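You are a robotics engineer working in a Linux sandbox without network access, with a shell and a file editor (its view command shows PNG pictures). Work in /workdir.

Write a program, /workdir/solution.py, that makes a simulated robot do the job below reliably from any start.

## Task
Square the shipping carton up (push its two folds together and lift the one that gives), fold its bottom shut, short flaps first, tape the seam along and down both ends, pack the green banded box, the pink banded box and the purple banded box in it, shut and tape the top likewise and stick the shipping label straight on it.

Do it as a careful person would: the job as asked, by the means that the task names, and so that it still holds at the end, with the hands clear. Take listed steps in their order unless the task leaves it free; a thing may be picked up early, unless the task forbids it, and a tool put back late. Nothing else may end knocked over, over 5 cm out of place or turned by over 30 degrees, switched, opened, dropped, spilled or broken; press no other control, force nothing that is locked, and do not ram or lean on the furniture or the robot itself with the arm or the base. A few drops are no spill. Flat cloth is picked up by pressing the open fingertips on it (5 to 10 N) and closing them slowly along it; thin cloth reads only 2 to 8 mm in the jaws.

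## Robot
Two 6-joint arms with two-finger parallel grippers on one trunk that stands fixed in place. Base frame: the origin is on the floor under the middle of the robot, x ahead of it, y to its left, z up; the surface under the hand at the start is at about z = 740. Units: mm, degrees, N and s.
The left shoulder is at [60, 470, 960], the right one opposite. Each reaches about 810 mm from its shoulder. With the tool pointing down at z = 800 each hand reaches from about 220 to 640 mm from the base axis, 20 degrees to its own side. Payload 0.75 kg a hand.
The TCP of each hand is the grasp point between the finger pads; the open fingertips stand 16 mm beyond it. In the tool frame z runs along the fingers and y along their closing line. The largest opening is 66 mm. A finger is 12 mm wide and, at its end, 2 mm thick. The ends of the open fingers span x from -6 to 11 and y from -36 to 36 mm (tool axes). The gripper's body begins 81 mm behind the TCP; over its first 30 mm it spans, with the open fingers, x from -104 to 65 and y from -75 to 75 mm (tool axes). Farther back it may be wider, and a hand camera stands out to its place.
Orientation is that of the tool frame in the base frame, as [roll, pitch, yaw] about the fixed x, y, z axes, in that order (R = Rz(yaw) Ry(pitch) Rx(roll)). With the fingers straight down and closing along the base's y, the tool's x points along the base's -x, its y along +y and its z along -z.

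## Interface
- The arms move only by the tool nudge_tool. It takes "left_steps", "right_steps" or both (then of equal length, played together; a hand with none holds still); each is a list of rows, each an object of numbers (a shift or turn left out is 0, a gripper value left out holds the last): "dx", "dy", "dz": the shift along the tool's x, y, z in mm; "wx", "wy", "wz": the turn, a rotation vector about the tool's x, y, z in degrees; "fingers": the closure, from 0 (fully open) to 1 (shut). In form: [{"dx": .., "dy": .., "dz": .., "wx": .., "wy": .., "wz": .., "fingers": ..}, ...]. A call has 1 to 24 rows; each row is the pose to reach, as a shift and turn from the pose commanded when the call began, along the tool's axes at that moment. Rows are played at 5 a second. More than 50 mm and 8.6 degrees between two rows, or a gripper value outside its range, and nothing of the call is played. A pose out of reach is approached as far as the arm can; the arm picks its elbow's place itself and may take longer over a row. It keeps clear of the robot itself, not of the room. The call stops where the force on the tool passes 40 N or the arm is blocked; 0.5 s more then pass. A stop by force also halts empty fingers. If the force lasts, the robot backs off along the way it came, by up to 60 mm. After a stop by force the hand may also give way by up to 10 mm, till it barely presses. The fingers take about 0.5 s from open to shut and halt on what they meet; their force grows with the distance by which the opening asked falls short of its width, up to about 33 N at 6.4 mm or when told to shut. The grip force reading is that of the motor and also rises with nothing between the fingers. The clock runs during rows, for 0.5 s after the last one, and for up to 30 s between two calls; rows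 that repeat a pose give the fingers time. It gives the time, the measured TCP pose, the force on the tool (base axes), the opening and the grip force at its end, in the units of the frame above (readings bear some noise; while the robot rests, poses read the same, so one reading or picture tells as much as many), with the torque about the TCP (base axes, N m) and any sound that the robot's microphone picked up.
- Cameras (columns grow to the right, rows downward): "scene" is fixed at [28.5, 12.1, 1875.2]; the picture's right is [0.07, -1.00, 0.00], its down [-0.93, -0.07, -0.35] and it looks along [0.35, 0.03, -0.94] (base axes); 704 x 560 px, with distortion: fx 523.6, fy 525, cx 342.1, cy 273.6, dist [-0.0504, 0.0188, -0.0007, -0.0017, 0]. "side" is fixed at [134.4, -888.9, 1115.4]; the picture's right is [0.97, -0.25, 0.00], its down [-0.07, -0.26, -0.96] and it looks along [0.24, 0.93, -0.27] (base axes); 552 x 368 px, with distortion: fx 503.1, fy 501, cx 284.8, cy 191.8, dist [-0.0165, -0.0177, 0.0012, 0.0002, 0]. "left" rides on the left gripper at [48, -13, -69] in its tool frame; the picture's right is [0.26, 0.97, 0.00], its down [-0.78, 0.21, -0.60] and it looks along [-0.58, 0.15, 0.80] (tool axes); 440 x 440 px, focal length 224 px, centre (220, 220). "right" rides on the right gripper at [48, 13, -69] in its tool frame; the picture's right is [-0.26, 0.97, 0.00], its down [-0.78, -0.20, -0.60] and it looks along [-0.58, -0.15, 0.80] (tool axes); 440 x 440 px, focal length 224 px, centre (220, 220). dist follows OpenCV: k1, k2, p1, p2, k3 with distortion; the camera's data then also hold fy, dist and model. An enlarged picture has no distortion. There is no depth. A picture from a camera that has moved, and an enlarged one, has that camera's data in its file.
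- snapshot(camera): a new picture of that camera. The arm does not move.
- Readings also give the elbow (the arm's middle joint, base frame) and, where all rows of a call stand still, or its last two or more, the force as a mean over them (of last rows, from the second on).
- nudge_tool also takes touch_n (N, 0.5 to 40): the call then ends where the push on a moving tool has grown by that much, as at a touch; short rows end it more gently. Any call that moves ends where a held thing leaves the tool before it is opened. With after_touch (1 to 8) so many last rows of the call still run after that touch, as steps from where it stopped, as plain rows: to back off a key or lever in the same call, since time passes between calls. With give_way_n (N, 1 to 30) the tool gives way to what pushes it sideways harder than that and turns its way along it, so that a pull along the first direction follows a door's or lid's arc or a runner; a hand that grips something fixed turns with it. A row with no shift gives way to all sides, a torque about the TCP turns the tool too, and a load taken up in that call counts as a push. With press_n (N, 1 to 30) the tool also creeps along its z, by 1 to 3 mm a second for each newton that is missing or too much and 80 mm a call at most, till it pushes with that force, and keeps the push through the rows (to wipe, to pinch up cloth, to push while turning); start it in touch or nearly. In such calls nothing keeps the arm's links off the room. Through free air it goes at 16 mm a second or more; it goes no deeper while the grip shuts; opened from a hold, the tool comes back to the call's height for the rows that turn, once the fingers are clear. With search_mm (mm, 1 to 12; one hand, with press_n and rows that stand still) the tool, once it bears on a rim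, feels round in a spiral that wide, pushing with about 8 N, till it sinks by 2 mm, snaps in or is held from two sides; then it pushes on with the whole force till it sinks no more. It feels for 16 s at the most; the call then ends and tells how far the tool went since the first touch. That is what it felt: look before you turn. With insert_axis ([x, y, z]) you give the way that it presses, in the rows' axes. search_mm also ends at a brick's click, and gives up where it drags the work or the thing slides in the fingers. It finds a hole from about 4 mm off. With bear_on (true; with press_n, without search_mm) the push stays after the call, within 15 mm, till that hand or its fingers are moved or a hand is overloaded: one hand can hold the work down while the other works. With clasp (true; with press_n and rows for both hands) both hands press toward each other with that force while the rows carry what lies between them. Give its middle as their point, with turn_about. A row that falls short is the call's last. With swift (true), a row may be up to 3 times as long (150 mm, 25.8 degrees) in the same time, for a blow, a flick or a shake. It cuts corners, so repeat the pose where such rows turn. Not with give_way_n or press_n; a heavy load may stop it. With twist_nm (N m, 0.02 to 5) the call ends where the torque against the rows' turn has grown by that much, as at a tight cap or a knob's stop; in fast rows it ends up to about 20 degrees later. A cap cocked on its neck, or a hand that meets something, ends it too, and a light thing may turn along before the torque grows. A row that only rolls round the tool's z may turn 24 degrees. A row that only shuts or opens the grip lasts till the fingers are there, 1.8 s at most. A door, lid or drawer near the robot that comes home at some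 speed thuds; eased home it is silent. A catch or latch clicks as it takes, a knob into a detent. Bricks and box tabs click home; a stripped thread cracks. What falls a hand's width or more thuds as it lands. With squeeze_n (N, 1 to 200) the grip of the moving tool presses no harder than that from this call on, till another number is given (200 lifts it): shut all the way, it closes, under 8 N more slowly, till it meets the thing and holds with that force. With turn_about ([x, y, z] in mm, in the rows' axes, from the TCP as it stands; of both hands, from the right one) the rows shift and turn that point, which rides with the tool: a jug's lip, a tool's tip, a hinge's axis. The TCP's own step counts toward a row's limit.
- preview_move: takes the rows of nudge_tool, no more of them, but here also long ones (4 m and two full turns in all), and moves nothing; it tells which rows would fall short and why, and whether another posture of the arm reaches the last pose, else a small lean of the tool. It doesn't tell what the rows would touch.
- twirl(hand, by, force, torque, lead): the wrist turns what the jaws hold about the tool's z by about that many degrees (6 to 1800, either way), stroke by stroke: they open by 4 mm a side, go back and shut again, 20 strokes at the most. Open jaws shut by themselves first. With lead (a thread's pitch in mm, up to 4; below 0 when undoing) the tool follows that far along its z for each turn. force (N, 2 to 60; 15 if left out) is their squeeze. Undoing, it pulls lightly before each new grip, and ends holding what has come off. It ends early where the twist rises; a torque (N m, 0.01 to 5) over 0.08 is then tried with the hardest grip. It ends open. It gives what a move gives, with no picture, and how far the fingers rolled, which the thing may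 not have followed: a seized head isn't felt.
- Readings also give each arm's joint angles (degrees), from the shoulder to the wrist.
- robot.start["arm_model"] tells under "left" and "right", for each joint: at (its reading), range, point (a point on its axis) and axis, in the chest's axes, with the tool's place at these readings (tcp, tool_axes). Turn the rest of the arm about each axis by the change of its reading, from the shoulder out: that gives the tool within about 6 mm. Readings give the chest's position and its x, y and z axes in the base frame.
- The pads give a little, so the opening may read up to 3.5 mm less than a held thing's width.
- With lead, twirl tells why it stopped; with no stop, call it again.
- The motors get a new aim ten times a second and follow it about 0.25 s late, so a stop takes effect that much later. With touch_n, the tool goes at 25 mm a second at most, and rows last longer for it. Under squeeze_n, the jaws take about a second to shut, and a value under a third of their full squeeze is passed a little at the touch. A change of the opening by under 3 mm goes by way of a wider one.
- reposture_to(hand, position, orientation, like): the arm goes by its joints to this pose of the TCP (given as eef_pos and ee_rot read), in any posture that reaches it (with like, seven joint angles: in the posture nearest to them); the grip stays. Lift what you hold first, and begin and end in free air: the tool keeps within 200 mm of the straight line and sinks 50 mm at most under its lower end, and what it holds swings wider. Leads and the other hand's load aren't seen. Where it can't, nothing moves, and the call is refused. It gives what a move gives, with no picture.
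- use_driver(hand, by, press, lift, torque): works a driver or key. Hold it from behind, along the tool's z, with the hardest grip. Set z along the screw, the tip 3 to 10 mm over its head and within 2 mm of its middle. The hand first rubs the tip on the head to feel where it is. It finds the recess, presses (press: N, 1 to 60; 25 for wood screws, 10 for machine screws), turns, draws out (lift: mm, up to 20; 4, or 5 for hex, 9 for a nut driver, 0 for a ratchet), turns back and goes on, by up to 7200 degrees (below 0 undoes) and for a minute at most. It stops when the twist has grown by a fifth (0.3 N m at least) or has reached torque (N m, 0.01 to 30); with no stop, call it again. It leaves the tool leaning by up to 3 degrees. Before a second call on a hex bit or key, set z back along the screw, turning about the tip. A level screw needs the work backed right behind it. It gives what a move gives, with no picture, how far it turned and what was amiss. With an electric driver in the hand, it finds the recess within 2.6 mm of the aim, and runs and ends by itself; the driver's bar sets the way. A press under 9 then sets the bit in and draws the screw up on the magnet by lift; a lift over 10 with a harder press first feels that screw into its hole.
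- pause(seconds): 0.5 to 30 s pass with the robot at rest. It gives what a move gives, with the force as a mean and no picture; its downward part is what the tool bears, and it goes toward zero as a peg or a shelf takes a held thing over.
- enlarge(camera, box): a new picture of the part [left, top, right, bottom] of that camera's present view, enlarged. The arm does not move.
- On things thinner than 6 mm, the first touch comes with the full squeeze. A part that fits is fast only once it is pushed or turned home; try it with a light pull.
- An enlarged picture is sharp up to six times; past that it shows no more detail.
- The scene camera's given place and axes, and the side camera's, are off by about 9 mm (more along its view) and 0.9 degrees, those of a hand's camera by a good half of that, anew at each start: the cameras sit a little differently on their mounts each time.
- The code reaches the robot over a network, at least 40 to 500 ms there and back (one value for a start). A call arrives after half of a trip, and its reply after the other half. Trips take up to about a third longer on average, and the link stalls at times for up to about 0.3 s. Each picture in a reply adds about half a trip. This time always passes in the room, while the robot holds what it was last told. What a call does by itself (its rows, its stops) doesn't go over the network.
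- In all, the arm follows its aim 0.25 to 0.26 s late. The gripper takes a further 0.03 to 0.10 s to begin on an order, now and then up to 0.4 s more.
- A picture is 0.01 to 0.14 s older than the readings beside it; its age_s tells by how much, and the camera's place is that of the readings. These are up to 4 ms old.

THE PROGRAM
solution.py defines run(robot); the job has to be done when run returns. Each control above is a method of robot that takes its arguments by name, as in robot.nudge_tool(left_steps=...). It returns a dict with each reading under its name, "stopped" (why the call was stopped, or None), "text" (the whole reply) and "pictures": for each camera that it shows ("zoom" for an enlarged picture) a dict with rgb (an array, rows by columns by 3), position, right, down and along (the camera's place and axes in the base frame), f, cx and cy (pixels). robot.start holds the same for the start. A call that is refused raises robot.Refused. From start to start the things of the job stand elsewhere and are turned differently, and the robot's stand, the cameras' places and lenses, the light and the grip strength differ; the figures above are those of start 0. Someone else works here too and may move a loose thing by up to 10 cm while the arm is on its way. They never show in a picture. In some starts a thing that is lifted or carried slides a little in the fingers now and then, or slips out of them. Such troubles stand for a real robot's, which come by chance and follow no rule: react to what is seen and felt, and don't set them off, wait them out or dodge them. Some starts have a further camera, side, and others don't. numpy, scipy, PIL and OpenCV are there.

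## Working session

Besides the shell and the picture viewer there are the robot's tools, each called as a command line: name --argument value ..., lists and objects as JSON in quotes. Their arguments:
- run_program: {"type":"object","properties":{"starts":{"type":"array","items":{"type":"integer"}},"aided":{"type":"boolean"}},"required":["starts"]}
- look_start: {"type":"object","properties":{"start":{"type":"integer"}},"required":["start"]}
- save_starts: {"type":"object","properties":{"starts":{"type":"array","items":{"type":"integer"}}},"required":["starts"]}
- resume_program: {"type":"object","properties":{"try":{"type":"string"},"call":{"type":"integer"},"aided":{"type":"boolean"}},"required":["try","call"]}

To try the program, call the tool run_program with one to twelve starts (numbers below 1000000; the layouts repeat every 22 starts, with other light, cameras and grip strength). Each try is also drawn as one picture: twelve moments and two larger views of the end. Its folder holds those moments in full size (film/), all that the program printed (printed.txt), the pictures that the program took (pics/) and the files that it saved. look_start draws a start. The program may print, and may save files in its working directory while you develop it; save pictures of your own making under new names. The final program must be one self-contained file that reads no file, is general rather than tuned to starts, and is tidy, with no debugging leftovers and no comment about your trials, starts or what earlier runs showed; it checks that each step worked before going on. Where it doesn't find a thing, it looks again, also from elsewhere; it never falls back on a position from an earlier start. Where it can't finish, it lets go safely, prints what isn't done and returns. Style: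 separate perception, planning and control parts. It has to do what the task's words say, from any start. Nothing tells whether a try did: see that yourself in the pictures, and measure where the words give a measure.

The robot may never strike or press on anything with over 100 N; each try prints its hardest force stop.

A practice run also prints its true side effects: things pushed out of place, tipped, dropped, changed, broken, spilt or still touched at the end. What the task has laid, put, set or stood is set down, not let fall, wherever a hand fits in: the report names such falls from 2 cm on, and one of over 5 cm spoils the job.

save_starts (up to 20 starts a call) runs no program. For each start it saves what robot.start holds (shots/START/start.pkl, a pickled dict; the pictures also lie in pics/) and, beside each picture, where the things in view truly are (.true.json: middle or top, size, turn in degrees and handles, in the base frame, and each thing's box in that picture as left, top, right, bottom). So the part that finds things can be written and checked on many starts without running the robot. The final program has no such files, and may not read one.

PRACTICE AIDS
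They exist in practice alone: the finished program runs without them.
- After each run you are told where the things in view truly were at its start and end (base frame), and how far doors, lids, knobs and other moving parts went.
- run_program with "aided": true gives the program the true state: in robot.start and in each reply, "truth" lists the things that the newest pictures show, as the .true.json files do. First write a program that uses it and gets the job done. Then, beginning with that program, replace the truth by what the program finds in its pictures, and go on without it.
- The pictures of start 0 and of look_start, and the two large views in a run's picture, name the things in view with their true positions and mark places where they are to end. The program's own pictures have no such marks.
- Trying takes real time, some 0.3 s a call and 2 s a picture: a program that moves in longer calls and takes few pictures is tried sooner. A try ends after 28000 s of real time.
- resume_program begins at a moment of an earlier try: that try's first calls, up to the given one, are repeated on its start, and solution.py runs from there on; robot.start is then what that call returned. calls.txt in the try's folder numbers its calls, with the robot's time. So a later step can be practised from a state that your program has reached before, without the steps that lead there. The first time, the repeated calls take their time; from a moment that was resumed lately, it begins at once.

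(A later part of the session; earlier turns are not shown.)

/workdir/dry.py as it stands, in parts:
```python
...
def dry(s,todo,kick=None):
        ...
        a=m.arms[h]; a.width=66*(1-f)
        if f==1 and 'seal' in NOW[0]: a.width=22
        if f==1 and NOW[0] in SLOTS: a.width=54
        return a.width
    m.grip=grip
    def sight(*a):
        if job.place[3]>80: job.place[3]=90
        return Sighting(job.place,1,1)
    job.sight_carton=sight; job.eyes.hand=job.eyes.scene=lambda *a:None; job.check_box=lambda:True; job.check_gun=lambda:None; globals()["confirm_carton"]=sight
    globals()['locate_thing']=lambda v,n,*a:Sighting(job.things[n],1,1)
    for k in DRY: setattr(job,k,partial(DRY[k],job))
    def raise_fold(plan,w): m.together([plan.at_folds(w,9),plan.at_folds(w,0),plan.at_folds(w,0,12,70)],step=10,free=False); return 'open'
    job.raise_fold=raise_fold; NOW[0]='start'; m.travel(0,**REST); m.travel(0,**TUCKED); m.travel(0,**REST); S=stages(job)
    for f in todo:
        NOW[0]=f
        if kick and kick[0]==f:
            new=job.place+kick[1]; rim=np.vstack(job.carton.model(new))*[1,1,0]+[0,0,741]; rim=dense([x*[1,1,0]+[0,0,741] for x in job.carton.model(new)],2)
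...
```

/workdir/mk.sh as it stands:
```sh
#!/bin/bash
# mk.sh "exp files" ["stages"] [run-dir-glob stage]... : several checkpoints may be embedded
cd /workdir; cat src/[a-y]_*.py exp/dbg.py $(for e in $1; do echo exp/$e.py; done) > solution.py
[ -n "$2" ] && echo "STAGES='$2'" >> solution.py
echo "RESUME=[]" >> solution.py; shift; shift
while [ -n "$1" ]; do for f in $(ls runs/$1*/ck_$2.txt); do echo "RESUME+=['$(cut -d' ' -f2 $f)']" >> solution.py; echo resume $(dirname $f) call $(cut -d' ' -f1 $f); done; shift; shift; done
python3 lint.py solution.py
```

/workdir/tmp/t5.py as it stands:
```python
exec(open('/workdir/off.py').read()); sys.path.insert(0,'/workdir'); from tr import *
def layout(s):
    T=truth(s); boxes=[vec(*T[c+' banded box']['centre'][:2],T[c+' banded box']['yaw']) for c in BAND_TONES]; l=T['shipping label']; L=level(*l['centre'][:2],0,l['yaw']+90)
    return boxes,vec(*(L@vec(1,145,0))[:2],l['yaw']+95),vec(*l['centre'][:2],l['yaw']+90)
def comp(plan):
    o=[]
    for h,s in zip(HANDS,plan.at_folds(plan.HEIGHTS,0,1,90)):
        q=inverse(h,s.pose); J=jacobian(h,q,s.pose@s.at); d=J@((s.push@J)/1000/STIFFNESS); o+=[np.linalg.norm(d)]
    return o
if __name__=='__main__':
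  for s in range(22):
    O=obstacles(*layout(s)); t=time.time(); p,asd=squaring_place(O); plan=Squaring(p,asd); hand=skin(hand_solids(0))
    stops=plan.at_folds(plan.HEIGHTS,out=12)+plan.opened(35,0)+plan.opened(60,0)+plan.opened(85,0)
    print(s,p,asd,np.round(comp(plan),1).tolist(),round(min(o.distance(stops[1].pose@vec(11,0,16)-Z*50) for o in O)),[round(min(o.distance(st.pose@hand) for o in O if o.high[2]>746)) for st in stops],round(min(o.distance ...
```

```bash
cd /workdir && sed -i 's/job.check_box=lambda:True;/job.check_box=lambda:True; job.check_gun=lambda:None;/' dry.py && time OMP_NUM_THREADS=1 python3 dry.py 2>&1 | cut -c1-170 | head -50; cat exp/g2.py; cat tmp/gs.py; cat tmp/t12.py
```

```text
start r slack n9 2@4 4@3 6@7 6@14 | 
square l box n3 0@8 0@20 4@3 | open_sleeve: outcome = self.raise_fold(plan, wanted)
square r board n2 -3@8 -1@3 | open_sleeve: outcome = self.raise_fold(plan, wanted)
square r gun n1 4@17 | open_sleeve: met = motion.bear(**named(plan.beside_folds(8)))
bottom l carton n22 5@0 5@1 5@2 5@3 | crease_longs: motion.together([shifted(clear, along * 150 + Z * 30, along 
bottom r carton n22 5@0 5@1 5@2 5@3 | crease_longs: motion.together([shifted(clear, along * 150 + Z * 30, along 
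seal r plate n5 1@5 1@10 3@8 3@20 | put_gun_back: motion.move(right=[pivot[0].shifted(Z * -2)] * 2, free=False
seal r q5 n3 8@20 10@10 12@1 | take_gun: motion.move(right=(gun @ GUN_GRIP).shifted(Z * 50))
green l carton n22 -2@0 -2@1 -2@2 -2@3 | lower_box: motion.move(left=[back, back.shifted(Z * 120)], step=12)
pink l carton n22 -2@0 -2@1 -2@2 -2@3 | lower_box: motion.move(left=[back, back.shifted(Z * 120)], step=12)
purple l carton n22 -2@0 -2@1 -2@2 -2@3 | lower_box: motion.move(left=[back, back.shifted(Z * 120)], step=12)
purple l slack n1 19@0 | take_box: motion.move(left=grasp.shifted((Z - grasp.R @ Y * grasp.R[2,
purple l wall n1 -5@19 | take_box: motion.move(left=grasp, step=8)
top l carton n22 -1@0 -1@1 -1@2 -1@3 | crease_longs: motion.together([shifted(clear, along * 150 + Z * 30, along 
top r carton n22 -1@0 -1@1 -1@2 -1@3 | crease_longs: motion.together([shifted(clear, along * 150 + Z * 30, along 
seal2 gun-plate n22 7@0 7@1 7@2 7@3 | leave_seam: self.roll(off, rolling(pose, self.gun_grip, x, 120, np.inter
seal2 l q5 n22 13@0 13@1 13@2 13@3 | carry: motion.together([carrying(pose.toward(end, t), force, lift=l
seal2 r plate n5 1@5 1@10 3@8 3@20 | put_gun_back: motion.move(right=[pivot[0].shifted(Z * -2)] * 2, free=False
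seal2 r q5 n3 8@20 10@10 12@1 | take_gun: motion.move(right=(gun @ GUN_GRIP).shifted(Z * 50))
label r plate n6 2@5 2@13 4@3 4@7 | take_label: motion.move(right=before)

def gun_truth(job, what):
    r = job.motion.robot
    G = job.right.pose @ job.gun_grip.inverse(); P = job.face.pose
    job.eyes.scene(G @ vec(0, 0, 29), 190)
    pickle.dump((what, G.p, G.R, P.p, P.R), open('gun_%03d.pkl' % r.n, 'wb'))
    if 'red tape gun' not in r.fresh: return
    K, _ = true_box(r.T)
    K = level(*K.p, heading(P.R[:, 0]) + wrap(heading(K.R[:, 0]) - heading(P.R[:, 0]), 180)).inverse()
    g = r.T.get('red tape gun')
    c, h = K @ vec(*g['centre']), K @ vec(*g['handles'][0])
    log('>> GUN', what, 'c %.1f h %.1f roller %.1f' % (c[1], h[1], c[1] + 1.45 * (c[1] - h[1])), 'est', *[(P.inverse() @ (G @ p))[1].round(1) for p in (vec(0, 0, 29), vec(-93, -20, 29), ROLLER)], 'yaw %.0f' % (g['yaw'] + heading(K.R[:, 0])), 'tilt', g['tilt'])
_lay = Job.lay_tape
def lay_tape(self, face, start, end, out=None):
    if out is None:
        self.face = face; self.roll(face.roller(start, 15)); self.motion.settle(["right"], 2.5, 3); gun_truth(self, 'air%d' % face.side)
    out = _lay(self, face, start, end, out)
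    gun_truth(self, 'on%d_%d' % (face.side, end))
    return out
Job.lay_tape = lay_tape
import re,glob,sys
for f in sorted(glob.glob('/workdir/runs/%s/log.txt'%sys.argv[1])):
    row=[];snd=[]
    for l in open(f):
        m=re.match(r'>> GUN (\S+) c (\S+) h (\S+) roller (\S+) est (\S+) (\S+) (\S+)',l)
        if m: row.append('%3.0f/%-3.0f'%(float(m[4]),float(m[7])))
        m=re.match(r'>> tape .* (\w*)$',l)
        if m: snd.append(m[1] or '-')
        if l.startswith('>> ====') and row: print(f[14:25],*row,*snd); row=[];snd=[]
    if row: print(f[14:25],*row,*snd)
exec(open('/workdir/off.py').read())
D=[d for d in views('072_start66','green pink','hand')][:8]
ims=[]
for d in D:
    if d['arms']['left'][2]<60: continue
    c=d['stage']; t=[v for k,v in d['T'].items() if k.startswith(c)][0]
    s=locate_box(d['view'],c,vec(*t['centre'][:2],t['yaw']),42,12)
    print(d['name'],s.numbers,t['centre'],t['yaw'],s.in_sight,s.fitting)
    ims.append(draw(d,box_model(s.numbers),600))
show(ims[:2],2)
real	5m54.416s
user	11m9.266s
sys	0m7.514s
```

```bash
cd /workdir && python3 tmp/t12.py 2>&1 | tail; cat exp/dbg.py; ./mk.sh g2; cat sm.sh lg.sh
```

```text
072_66#398 [ 481.8  472.7 -113.7    3.7] [474.0, 476.0, 800.0] -113.0 0.803921568627451 0.9878048780487805
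072_66#428 [ 575.   434.8 -111.5    5.2] [567.0, 440.0, 800.0] -111.0 0.7941176470588235 0.9506172839506173
072_66#434 [ 575.3  435.2 -111.7    5.1] [567.0, 440.0, 800.0] -111.0 0.8137254901960784 0.9397590361445783

# ---- debugging aids (never in the final program)
import pickle, json, time, base64, io
np.set_printoptions(precision=1, suppress=True, linewidth=250)
_L = []
def log(*a):
    if not _L: _L.append(open('log.txt', 'w', buffering=1))
    print(*a, file=_L[0])
class Spy:
    def __init__(s, robot):
        s.r = robot; s.start = robot.start; s.Refused = robot.Refused; s.T = {}; s.fresh = set(); s.n = 0; s.pic=None
        s.cams = dict(robot.start.get('pictures', {})); s.note(robot.start)
    def note(s, r):
        if r.get('pictures'): s.fresh=set()
        for x in r.get('truth') or []:
            n = x['name'].replace('shipping ', '').replace('carton ', ''); s.T[n] = x; s.fresh.add(n)
        for k, c in r.get('pictures', {}).items(): s.cams[k] = s.pic = c
        return r
    def __getattr__(s, k):
        f = getattr(s.r, k)
        def g(**kw):
            s.n += 1
            return s.note(f(**kw))
        return g
_play = Motion.play
def play(self, rows, free):
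    want = {h: rows[h][-1].pose for h in rows}
    ok = _play(self, rows, free)
    for h in rows:
        a = self.arms[h]; t = want[h] @ vec(0, 0, TIP)
        log('  #%d t%.0f %s tip' % (self.robot.n, self.reply['time'], h[0]), *t.round().astype(int), 'err', *(a.tip - t).round(1), 'r%.1f' % a.pose.gap(want[h])[1], 'F', *a.force.round().astype(int), 'w%.1f' % a.width, 'q', *a.angles.round().astype(int))
    extra = [l[:170] for l in self.reply['text'].split('\n') if not l.startswith(('time', 'left_', 'right_', 'chest', 'right joints', 'left joints', 'truth', 'stops so far'))]
    if extra: log('     !!' if ok and 'heard' in extra[0] else '>>   !! #%d'%self.robot.n, extra)
    return ok
Motion.play = play
def true_box(T):
    th=[v['now'] if 'back' not in k else 180-v['now'] for k,v in T.items() if k.endswith('wall')]; th=np.mean(th) if th else 90
    u=vec(-cos(th),sin(th),0); A=vec(120,0,0)-82.5*u; B=A-[240,0,0]
    W={'front':((A+B)/2,-Y),'back':((A+B)/2+165*u,Y),'left':(A+82.5*u,vec(sin(th),cos(th),0)),'right':(B+82.5*u,-vec(sin(th),cos(th),0))}
    a,b=[],[]
    for w,(c,n) in W.items():
        k='carton' if w=='front' else w+' wall'
        if k in T: a.append(c+1.75*n); b.append(T[k]['centre'])
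        for e,s in (('top',1),('bottom',-1)):
            k='%s %s flap'%(w,e)
            if k in T:
                f=T[k]['now']; h=64.5 if w in('front','back') else 60.7
                a.append(c+s*h*Z+42*(s*Z*cos(f)-n*sin(f))+1.75*n); b.append(T[k]['centre'])
    if len(a)<4: return None,th
    a,b=np.array(a),np.array(b); R=Rotation.align_vectors(b-b.mean(0),a-a.mean(0))[0].as_matrix(); return Pose(b.mean(0)-R@a.mean(0),R),th
def tell(r):
    T={k:r.T[k] for k in r.fresh}; K,th=true_box(T); o=[]
    if K is not None: o+=[K.p,'az %.1f'%heading(K.R[:,0]),'up',(K.R[:,2]*100).round().astype(int),'th %.0f'%th,' '.join('%s=%.0f'%(k[:2]+k.split()[1][0].upper(),v['now']) for k,v in sorted(T.items(),key=lambda kv:kv[0].split()[1:2]+[kv[0]]) if 'flap' in k and abs(v['now'])>2)]
    return o
def _keep(f):
    def g(self,*a):
        v=f(self,*a); r=self.motion.robot; p=dict(r.pic); p['rgb']=cv2.imencode('.png',p['rgb'])[1]
        pickle.dump(dict(stage=NOW[0],kind=f.__name__,args=a,pic=p,cam=(v.camera.p,v.camera.R),hidden=cv2.imencode('.png',v.hidden)[1],T={k:r.T[k] for k in r.fresh},
            arms={h:(x.angles,x.offset,x.width,x.pose.p,x.pose.R) for h,x in self.motion.arms.items()},mounts={h:(x.p,x.R) for h,x in self.mounts.items()}),open('view_%03d.pkl'%r.n,'wb'))
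        if f.__name__=='scene' and r.fresh: log('>>     #%d true'%r.n,*tell(r))
        return v
    return g
Eyes.scene=_keep(Eyes.scene); Eyes.hand=_keep(Eyes.hand); NOW=['']
class Pk(pickle.Pickler):
    def persistent_id(s,o):
        if isinstance(o,Spy): return ('spy',0)
        if isinstance(o,View): return ('View',dict(o.__dict__,logs=None,hidden=o.hidden.shape))
        if not isinstance(o,type) and type(o).__name__ in globals() and globals()[type(o).__name__] is type(o) and type(o) is not Rotation: return (type(o).__name__,o.__dict__)
def dumps(o):
    b=io.BytesIO(); Pk(b).dump(o); return base64.b64encode(b.getvalue()).decode()
class Unp(pickle.Unpickler):
    def persistent_load(s,i):
        o=object.__new__(globals()[i[0]]); o.__dict__.update(i[1])
        if i[0]=='View': o.hidden=np.zeros(o.hidden,np.uint8)
        return o
def restore(r):
    name,n,arms,eyes,rest=min((Unp(io.BytesIO(base64.b64decode(c))).load() for c in RESUME),key=lambda c:sum(np.abs(c[2][h]['reading'].p-r.start[h+'_eef_pos']).sum() for h in HANDS)); r.n=n
    job=object.__new__(Job); m=job.motion=Motion(r); job.left,job.right=m.left,m.right; job.eyes=object.__new__(Eyes); job.eyes.motion=m
    job.eyes.__dict__.update(eyes); job.__dict__.update(rest)
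    if job.carton.roll: job.carton=SLEEVE
    for h in HANDS: m.arms[h].__dict__.update(arms[h])
    return job,name
def last(job):
    pose=job.find_carton(); job.eyes.scene(pose.p,170)
    job.motion.travel(left=pose@tip_at((160,20,70),aim(190,60))); job.eyes.hand("left"); job.rest()
    job.motion.travel(right=pose@tip_at((-170,30,90),aim(-40,70))); job.eyes.hand("right"); job.rest()
def stages(job): return dict(zip(ALL.split(),[s for _,s in job.steps()]+[lambda:last(job)]))
def run(robot):
    r=Spy(robot); todo=(STAGES or ALL).split()
    if RESUME: job,name=restore(r); todo=todo[todo.index(name)+1:]
    else: job=Job(r)
    for f in todo:
        log('>> ====',f,'#%d'%r.n,'t%.0f'%job.motion.reply['time']); NOW[0]=f
        e=job.persist(stages(job).get(f) or (lambda:globals()[f](job)),TRIES)
        if e: log('>> TROUBLE',e); print('TROUBLE in',f,e); break
        open('ck_%s.txt'%f,'w').write('%d %s'%(r.n,dumps((f,r.n,{h:a.__dict__ for h,a in job.motion.arms.items()},{k:v for k,v in job.eyes.__dict__.items() if k!='motion'},{k:v for k,v in job.__dict__.items() if k not in('motion','eyes','left','right')}))))
ALL='calibrate stock square stand bottom seal flip green pink purple top seal2 label last'
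STAGES=''; TRIES=3
#!/bin/bash
# sm.sh run-glob : compact summary
for d in runs/$1; do echo "-- $d"; grep ">>" $d/log.txt | sed 's/^>> *//; s/np.float64//g; s/\(\.[0-9][0-9]\)[0-9]\{3,\}/\1/g; s/  */ /g; s/\[ /[/g' | awk '/^====/{st=$2; next} /TROUBLE|SETBACK|!!|NOTE|^label|^packed|rise .*(18|20) /{printf "%s: %s\n", st, substr($0,1,110)}' | grep -v "${2:-XXXX}"; done
#!/bin/bash
# lg.sh run-glob [from-pattern] [to-pattern] [all] : key lines (or all) of runs' logs
for d in runs/$1; do echo "-- $d"; sed -n "/${2:-====}/,/${3:-XXXX}/p" $d/log.txt | grep "${4:->>}" | sed 's/^>> *//; s/ q .*//; s/ w6[56]\..//; s/np.float64//g; s/\(\.[0-9]\)[0-9]\{3,\}/\1/g; s/  */ /g' | cut -c1-170; done
```

```bash
cd /workdir && cat src/c_perception.py
```

```text
# ---------------------------------------------------------------------------
# Perception: fitting the outlines of the things to pictures
# ---------------------------------------------------------------------------
def camera_pose(picture):
    axes = np.c_[picture["right"], picture["down"], picture["along"]]
    return Pose(picture["position"], Rotation.from_matrix(axes).as_matrix())


def nudged(pose, change):
    """A pose shifted and turned in its own axes by six small numbers."""
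    return pose @ Pose(change[:3], from_rotvec(change[3:6]))


class View:
    """A picture without distortion, the pose of its camera, and which of its pixels show the robot."""

    def __init__(self, picture, camera):
        self.camera, self.focal, self.centre = camera, picture["f"], vec(picture["cx"], picture["cy"]) - 0.5
        self.logs = np.log(cv2.GaussianBlur(picture["rgb"].astype(np.float32), (0, 0), 0.8) + 10)
        self.hidden = np.zeros(self.logs.shape[:2], np.uint8)

    def depth(self, points):
        return np.maximum((points - self.camera.p) @ self.camera.R[:, 2], 10.0)

    def project(self, points):
        across = (points - self.camera.p) @ self.camera.R[:, :2]
        return self.centre + self.focal * across / self.depth(points)[..., None]

    def cover(self, solids):
        """The pixels that these solids take up."""
        mask = np.zeros_like(self.hidden)
        for solid in solids:
            hull = cv2.convexHull(np.clip(self.project(solid) * 8, -1e5, 1e5).round().astype(np.int32))
            cv2.fillConvexPoly(mask, hull, 1, shift=3)
        return mask

    def hide(self, solids, margin):
        self.hidden |= cv2.dilate(self.cover(solids), np.ones((2 * margin + 1,) * 2, np.uint8))

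    def tint(self, mix):
        """The picture as a mix of the logarithms of red, green and blue, or as all three; NaN where hidden."""
        return np.where(self.hidden[..., None], np.float32(np.nan), self.logs) @ np.float32(mix)


def contrast(inner, outer, colours):
    """The step down from a thing to its background in one tint, or the size of the step in all colours."""
    return np.linalg.norm(inner - outer, axis=-1) if colours else inner - outer


def sample(image, pixels):
    """The values at these pixels (an array with two or three axes), NaN outside the image."""
    places = np.clip(pixels, -1e4, 1e4).astype(np.float32).reshape(len(pixels), -1, 2)
    values = cv2.remap(image, places, None, cv2.INTER_LINEAR, borderValue=(np.nan,) * 4)
    return values.reshape(pixels.shape[:-1] + image.shape[2:])


BLEED = 0.5                     # pixels by which a bright thing seems larger than it is
WARM, BLUE = (1, -0.5, -0.5), (0, 0, 1)      # tints in which a thing stands out from what is round it
ANY_COLOUR = np.eye(3)


class Outline:
    """Points along the silhouette of some solids in a view, and the edges that the picture shows near them."""

    def __init__(self, view, solids, spacing=6.0):
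        self.view = view
        corners, ends, shares, start = np.vstack(solids), [], [], 0
        pixels = view.project(corners)
        for solid in solids:
            hull = start + cv2.convexHull(np.float32(pixels[start:start + len(solid)]), returnPoints=False)[:, 0]
            start += len(solid)
            for a, b in zip(hull, np.roll(hull, -1)):
                count = int(np.linalg.norm(corners[a] - corners[b]) / spacing + 0.3)
                ends += [(a, b)] * count
                shares += list((np.arange(count) + 0.5) / max(count, 1))
        self.ends, self.shares = np.array(ends), np.array(shares)[:, None]
        along = pixels[self.ends[:, 1]] - pixels[self.ends[:, 0]]
        self.normals = along[:, ::-1] * (1, -1) / (np.linalg.norm(along, axis=1, keepdims=True) + 1e-9)
        beside = view.project(self.points(corners))[:, None] + self.normals[:, None] * vec(2, 4)[:, None]
        if np.linalg.matrix_rank(corners - corners[0], 0.1) > 2:        # a flat pattern shows its inner edges too
            self.keep(~(sample(np.float32(view.cover(solids)), beside) > 0.1).any(axis=1))
        self.total = len(self.ends)
        self.found = None

    def keep(self, chosen):
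        self.ends, self.shares, self.normals = self.ends[chosen], self.shares[chosen], self.normals[chosen]

    def points(self, corners):
        return corners[self.ends[:, 0]] * (1 - self.shares) + corners[self.ends[:, 1]] * self.shares

    def seek(self, corners, image, reach):
        """Look `reach` mm to both sides of each point for the step down from the thing to its background."""
        points = self.points(corners)
        pixels, scale = self.view.project(points), self.view.focal / self.view.depth(points)
        offsets = np.linspace(-1, 1, 61) * np.maximum(reach * scale, 2.0)[:, None]
        half = np.maximum(1.3, offsets[:, 1:2] - offsets[:, :1])
        inner, outer = (sample(image, pixels[:, None] + self.normals[:, None] * (offsets + s)[..., None])
                        for s in (-half, half))
        steps = contrast(inner, outer, image.ndim == 3)
        visible = np.isfinite(steps[:, 30])
        steps = np.nan_to_num(steps) * (1 - 0.25 * (reach > 5) * abs(np.linspace(-1, 1, 61)))
        best, rows = steps.argmax(axis=1), np.arange(len(points))
        self.visible = visible.sum()
        good = (visible | (reach > 5)) & (steps[rows, best] > 0.1) & (best > 0) & (best < 60)
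        self.found = (pixels + self.normals * (offsets[rows, best][:, None] - BLEED * (image.ndim == 2)))[good]
        self.scale = scale[good]
        self.keep(good)
        return self

    def misfit(self, corners):
        """How far (mm) the points lie outside the edges that were found."""
        return ((self.view.project(self.points(corners)) - self.found) * self.normals).sum(axis=1) / self.scale


def robust_fit(misfit, guess, prior, spread, tolerance):
    """The numbers near `prior` that make most of the misfits smaller than the tolerance."""
    def cost(x):
        errors = misfit(x)
        return np.r_[errors / np.sqrt(1 + (errors / tolerance) ** 2) / 3.0, (x - prior) / spread]
    return least_squares(cost, guess, max_nfev=8).x


class Sighting:
    """A fitted thing: its numbers, the share of its outline that was in sight and the share of that which fits."""

    def __init__(self, numbers, in_sight, fitting):
        self.numbers, self.in_sight, self.fitting = numbers, in_sight, fitting

    def sure(self, in_sight=0.45, fitting=0.55):
        return self.in_sight >= in_sight and self.fitting >= fitting


def refine(view, model, guess, spread, tint=WARM, reaches=(14, 7, 4, 3)):
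    """Fit model(numbers) -> solids to the view, from a guess that is about as close as the first reach."""
    image, numbers = view.tint(tint), np.array(guess, float)
    for reach in reaches:
        solids = model(numbers)
        outline = Outline(view, solids).seek(np.vstack(solids), image, reach)
        if len(outline.ends) < 8:
            return Sighting(numbers, 0.0, 0.0)
        numbers = robust_fit(lambda x: outline.misfit(np.vstack(model(x))), numbers, guess, spread, reach / 3)
    close = np.abs(outline.misfit(np.vstack(model(numbers)))) < 2.0
    return Sighting(numbers, outline.visible / outline.total, close.sum() / outline.visible)


def search(view, model, guess, shift, turn, tint=WARM, step=7.0, turn_step=4.0):
    """The best of the model's places (its numbers begin with x, y and azimuth) on a grid round a guess."""
    image = cv2.GaussianBlur(view.tint(tint), (0, 0), 1.0)
    offsets = np.arange(-(shift // step), shift // step + 1) * step
    grid = block(offsets, offsets, (0,))
    best = (-np.inf, None)
    for angle in np.arange(-(turn // turn_step), turn // turn_step + 1) * turn_step:
        numbers = np.array(guess, float)
        numbers[2] += angle
        solids = model(numbers)
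        outline = Outline(view, solids, 12.0)
        points = outline.points(np.vstack(solids))
        pixels = view.project(points + grid[:, None])
        across = outline.normals * (0.8 * step * view.focal / view.depth(points))[:, None]
        steps = contrast(sample(image, pixels - across), sample(image, pixels + across), image.ndim == 3)
        scores = np.nan_to_num(np.tanh(steps / 0.4), nan=0.2).mean(axis=1)
        if scores.max() > best[0]:
            numbers[:2] += grid[scores.argmax(), :2]
            best = (scores.max(), numbers)
    return best[1]


def locate(view, model, guess, spread, shift, turn, tint=WARM):
    """Find a thing that lies within `shift` mm and `turn` degrees of a guess."""
    return refine(view, model, search(view, model, guess, shift, turn, tint), spread, tint)


def flat_carton(numbers):
    return SLEEVE.model((*numbers, FLAT_SHEAR))


def locate_flat(view, guess, shift, turn):
    """Find the flat carton with a camera that is not calibrated yet: a fourth number tells how much nearer it seems."""
    toward = unit(view.camera.p - vec(*guess[:2], TABLE))
    return locate(view, lambda x: flat_carton(x[:3]) + toward * x[3], (*guess[:3], 0), (30, 30, 5, 20), shift, turn)


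def confirm_carton(view, carton, place):
    """Fit the carton, of which much may be hidden, near a place that was measured just before."""
    return locate(view, carton.model, place, (20, 20, 8, 0.3), 21, 4)


def locate_carton(view, carton, guess, shift, turn):
    """Find the carton; while none of its flaps is folded its shear may be far from the guess too."""
    shears = [guess[3]]
    if carton.upper == carton.lower == OPEN and guess[3] > 20:
        shears += [guess[3] + change for change in (-9, -18, 9, 18)]
    if carton is SLEEVE and shift > 50:
        shears += [FLAT_SHEAR, 20, 35, 50, 65]
    best = None
    for shear in shears:
        seen = locate(view, carton.model, (*guess[:3], shear), (20, 20, 8, 8), shift, turn)
        if best is None or seen.fitting > best.fitting:
            best = seen
        if best.fitting > 0.93:
            break
    return best


def standing_on(height, solids):
    """The model of a rigid thing that stands level; its numbers are x, y, azimuth and, if given, how much higher it seems."""
    return lambda numbers: placed(level(numbers[0], numbers[1], height + sum(numbers[3:]), numbers[2]), solids)


gun_model, box_model = standing_on(BOARDS, GUN_SOLIDS), standing_on(BOARDS, BOX_TOP)
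label_model = standing_on(FEEDER_TOP, LABEL_FACE)


def slid(grip, numbers):
    """A grip (the TCP in a thing's frame) after the thing has slid along x and z and turned between the pads."""
    return Pose(grip.p + numbers[:3], rot_x(numbers[4]) @ rot_y(numbers[3]) @ grip.R)


def locate_held_box(view, tool, grip):
    """Measure how the box sits in the fingers; the numbers are those of `slid`."""
    def model(numbers):
        return placed(tool @ slid(grip, numbers).inverse(), BOX_TOP)
    guesses = ((0, 0, 0, 0, 0), (0, 0, 6, 6, 0), (0, 0, 6, -6, 0), (0, 0, 10, 14, 0))
    fits = [refine(view, model, guess, (4, 2, 8, 10, 4), ANY_COLOUR, (6, 4, 2, 1.5)) for guess in guesses]
    return max(fits, key=lambda seen: round(seen.fitting * 12))


def locate_held_gun(view, frame):
    """Measure how the gun stands against this frame; the numbers are a shift and a rotation vector in it."""
    return refine(view, lambda x: placed(nudged(frame, x), GUN_SOLIDS), np.zeros(6), (6, 3, 10, 0.5, 3, 1.5))


def locate_packed_box(view, frame):
    """Find the band of a box that should stand at this frame."""
    guess = vec(*frame.p[:2], heading(frame.R[:, 0]))
    return locate(view, standing_on(frame.p[2], BOX_TOP), guess, (10, 10, 3), 21, 4, ANY_COLOUR)


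def tape_tones(view, track, stations):
    """By how much the hue on a track (the x axis of a frame) differs from the card's beside it; NaN where unseen."""
    logs, patch = view.tint(ANY_COLOUR), block(range(-4, 5, 2), (-2, 0, 2), (0,))

    def hues(y):
        seen = sample(logs, view.project(track @ (block(stations, (y,), (0,))[:, None] + patch))).mean(axis=1)
        return seen - seen.mean(axis=1, keepdims=True)
    steps = [hues(side * 14) - hues(side * 34) for side in (1, -1)]
    log('>> tones', (np.linalg.norm(np.mean(steps, axis=0), axis=1) * 1000).round())
    return np.linalg.norm(np.mean(steps, axis=0), axis=1)


def bare_on_lid(view, pose):
    """Whether a stretch of the seam is seen to lack tape."""
    return (tape_tones(view, pose.shifted(Z * LID), range(-110, 111, 20)) < 0.027).any()


def bare_on_end(view, pose, side):
    """Whether the tape is seen not to run unbroken down this end."""
    return (tape_tones(view, pose @ Pose(X * side * (HALF_LENGTH + CARD), rot_y(-90)), (18, 36, 55)) < 0.07).any()


def locate_held_label(view, frame):
    """Measure how the label hangs from the fingers, against the frame in which it should lie between them.

    The numbers tell how far it is off along and across, how far it is turned, and how far its free end droops.
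    """
    def model(numbers):
        label = frame @ Pose(X * PINCH) @ level(*numbers[:2], 0, numbers[2]) @ Pose(X * -PINCH)
        bend, sides = -LABEL[0] / 6, (-LABEL[1] / 2, LABEL[1] / 2)
        return [label @ block((-LABEL[0] / 2, bend), sides, (0,)),
                label @ Pose(X * bend, rot_y(numbers[3])) @ block((0, LABEL[0] / 2 - bend), sides, (0,))]
    return locate(view, model, (0, 0, 0, 15), (10, 10, 10, 4), 0, 24, BLUE)


# How a band's logarithms of red, green and blue differ from those of the brown beside it
BAND_TONES = {"green": vec(-0.78, -0.18, -0.15), "pink": vec(0.1, -0.05, 0.37), "purple": vec(-0.56, -0.59, 0.09)}


def unlikeness(logs, view, colour, place, grid=np.zeros((1, 3))):
    """How unlike the top of the box with this band the picture is at a place, for each shift of a grid."""
    spots = block((-67, -35, -23, 0, 23, 35, 67), (-22, 22), (0,))
    seen = sample(logs, view.project(level(*place[:2], BOARDS + BOX[2], place[2]) @ spots + grid[:, None]))
    costs = []
    for vividness in (1.0, 1.6):                                        # cameras differ in it
        plain = seen - np.outer(np.abs(spots[:, 0]) < BAND, BAND_TONES[colour] * vividness)
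        brown = np.nansum(plain, axis=1) / np.maximum(np.isfinite(plain).sum(axis=1), 1)
        errors = plain - brown[:, None]
        errors -= 0.7 * errors.mean(axis=2, keepdims=True)              # shadows count for little
        costs.append(np.nan_to_num(np.linalg.norm(errors, axis=2) / vividness, nan=0.15).mean(axis=1)
                     + np.maximum(0.4 - brown @ WARM, 0))
    return np.minimum(*costs)


def spot_box(view, colour, near, shift):
    """Search a wide stretch of a view for the box with this band."""
    offsets = np.arange(-shift, shift + 1, 5.0)
    grid, logs, angles = block(offsets, offsets, (0,)), view.tint(ANY_COLOUR), range(0, 180, 6)
    costs = np.array([unlikeness(logs, view, colour, (*near[:2], angle), grid) for angle in angles])
    turn, spot = np.unravel_index(costs.argmin(), costs.shape)
    guess = vec(*near[:2] + grid[spot, :2], angles[turn])
    log('>>     unlike %s %.2f' % (colour, costs.min()))
    if costs.min() > 0.22 or min(BAND_TONES, key=lambda other: unlikeness(logs, view, other, guess)[0]) != colour:
        return Sighting(guess, 0.0, 0.0)
    return refine(view, box_model, guess, (10, 10, 5), ANY_COLOUR, (6, 4, 3))


def locate_box(view, colour, guess, shift, turn):
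    """Measure a box from close by. Shadows and the band's edges can pass for its ends, so its colours decide."""
    first = locate(view, box_model, (*guess, 0), (10, 10, 3, 6), shift / 2, turn / 3, ANY_COLOUR).numbers
    fits = [refine(view, box_model, first + np.r_[rot_z(first[2]) @ X * along, 0], (10, 10, 3, 6), ANY_COLOUR, (7, 4, 3))
            for along in range(-44, 45, 11)]
    logs = view.tint(ANY_COLOUR)
    return max(fits, key=lambda seen: seen.fitting - 3 * unlikeness(logs, view, colour, seen.numbers)[0])


def locate_thing(view, name, guess, shift, turn):
    """Find the gun, the label or the box with a band of this colour within `shift` mm and `turn` degrees of a guess."""
    if name in BAND_TONES:
        seen = locate_box(view, name, guess, shift, turn) if shift < BOX[1] else spot_box(view, name, guess, shift)
    else:
        model, tint = (gun_model, WARM) if name == "gun" else (label_model, BLUE)
        seen = locate(view, model, (*guess, 0), (20, 20, 5, 3), shift, turn, tint)
    return Sighting(seen.numbers[:3], seen.in_sight, seen.fitting)


class HandShot:
    """A hand camera's view, with the joint readings and the camera's stated mount."""

    def __init__(self, hand, view, angles, mount):
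        self.hand, self.view, self.angles, self.mount = hand, view, angles, mount


def calibrate(scene, shots, carton):
    """How the arms and cameras differ from their stated build, from views of the flat carton, whose place is fitted too.

    Gives the carton's numbers, the scene camera's error, each hand's (base, joint offsets, mount error)
    and the share of the outlines that fits.
    """
    stated = scene.camera
    first = {"left": 9, "right": 27}
    prior = np.r_[carton, np.zeros(42)]
    arm_spread = [4.0] * 3 + [0.25] * 3 + [0.5] * 3 + [2.0] * 3 + [4.0] * 3 + [0.4] * 3
    spread = np.r_[30, 30, 3, 6, 6, 10, [0.6] * 3, arm_spread * 2]
    views = [scene] + [shot.view for shot in shots]
    images = [view.tint(WARM) for view in views]

    def errors(x):
        return {h: (nudged(Pose(SHOULDER[h]), x[k:k + 6]) @ Pose(-SHOULDER[h]), x[k + 6:k + 12], x[k + 12:k + 18])
                for h, k in first.items()}

    def arrange(x):
        scene.camera, arms = nudged(stated, x[3:9]), errors(x)
        for shot in shots:
            base, offset, mount = arms[shot.hand]
            shot.view.camera = nudged(base @ forward(shot.hand, shot.angles + offset) @ shot.mount, mount)
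        return flat_carton(x[:3])

    def misfit(x):
        corners = np.vstack(arrange(x))
        return np.concatenate([outline.misfit(corners) for outline in outlines])

    numbers = prior
    for reach in (50, 35, 20, 10, 5, 4):
        solids = arrange(numbers)
        outlines = [Outline(view, solids).seek(np.vstack(solids), image, reach) for view, image in zip(views, images)]
        numbers = robust_fit(misfit, numbers, prior, spread, reach / 2.5)
    fitting = (np.abs(misfit(numbers)) < 2.5).sum() / sum(outline.visible for outline in outlines)
    return numbers[:3], numbers[3:9], errors(numbers), fitting
```

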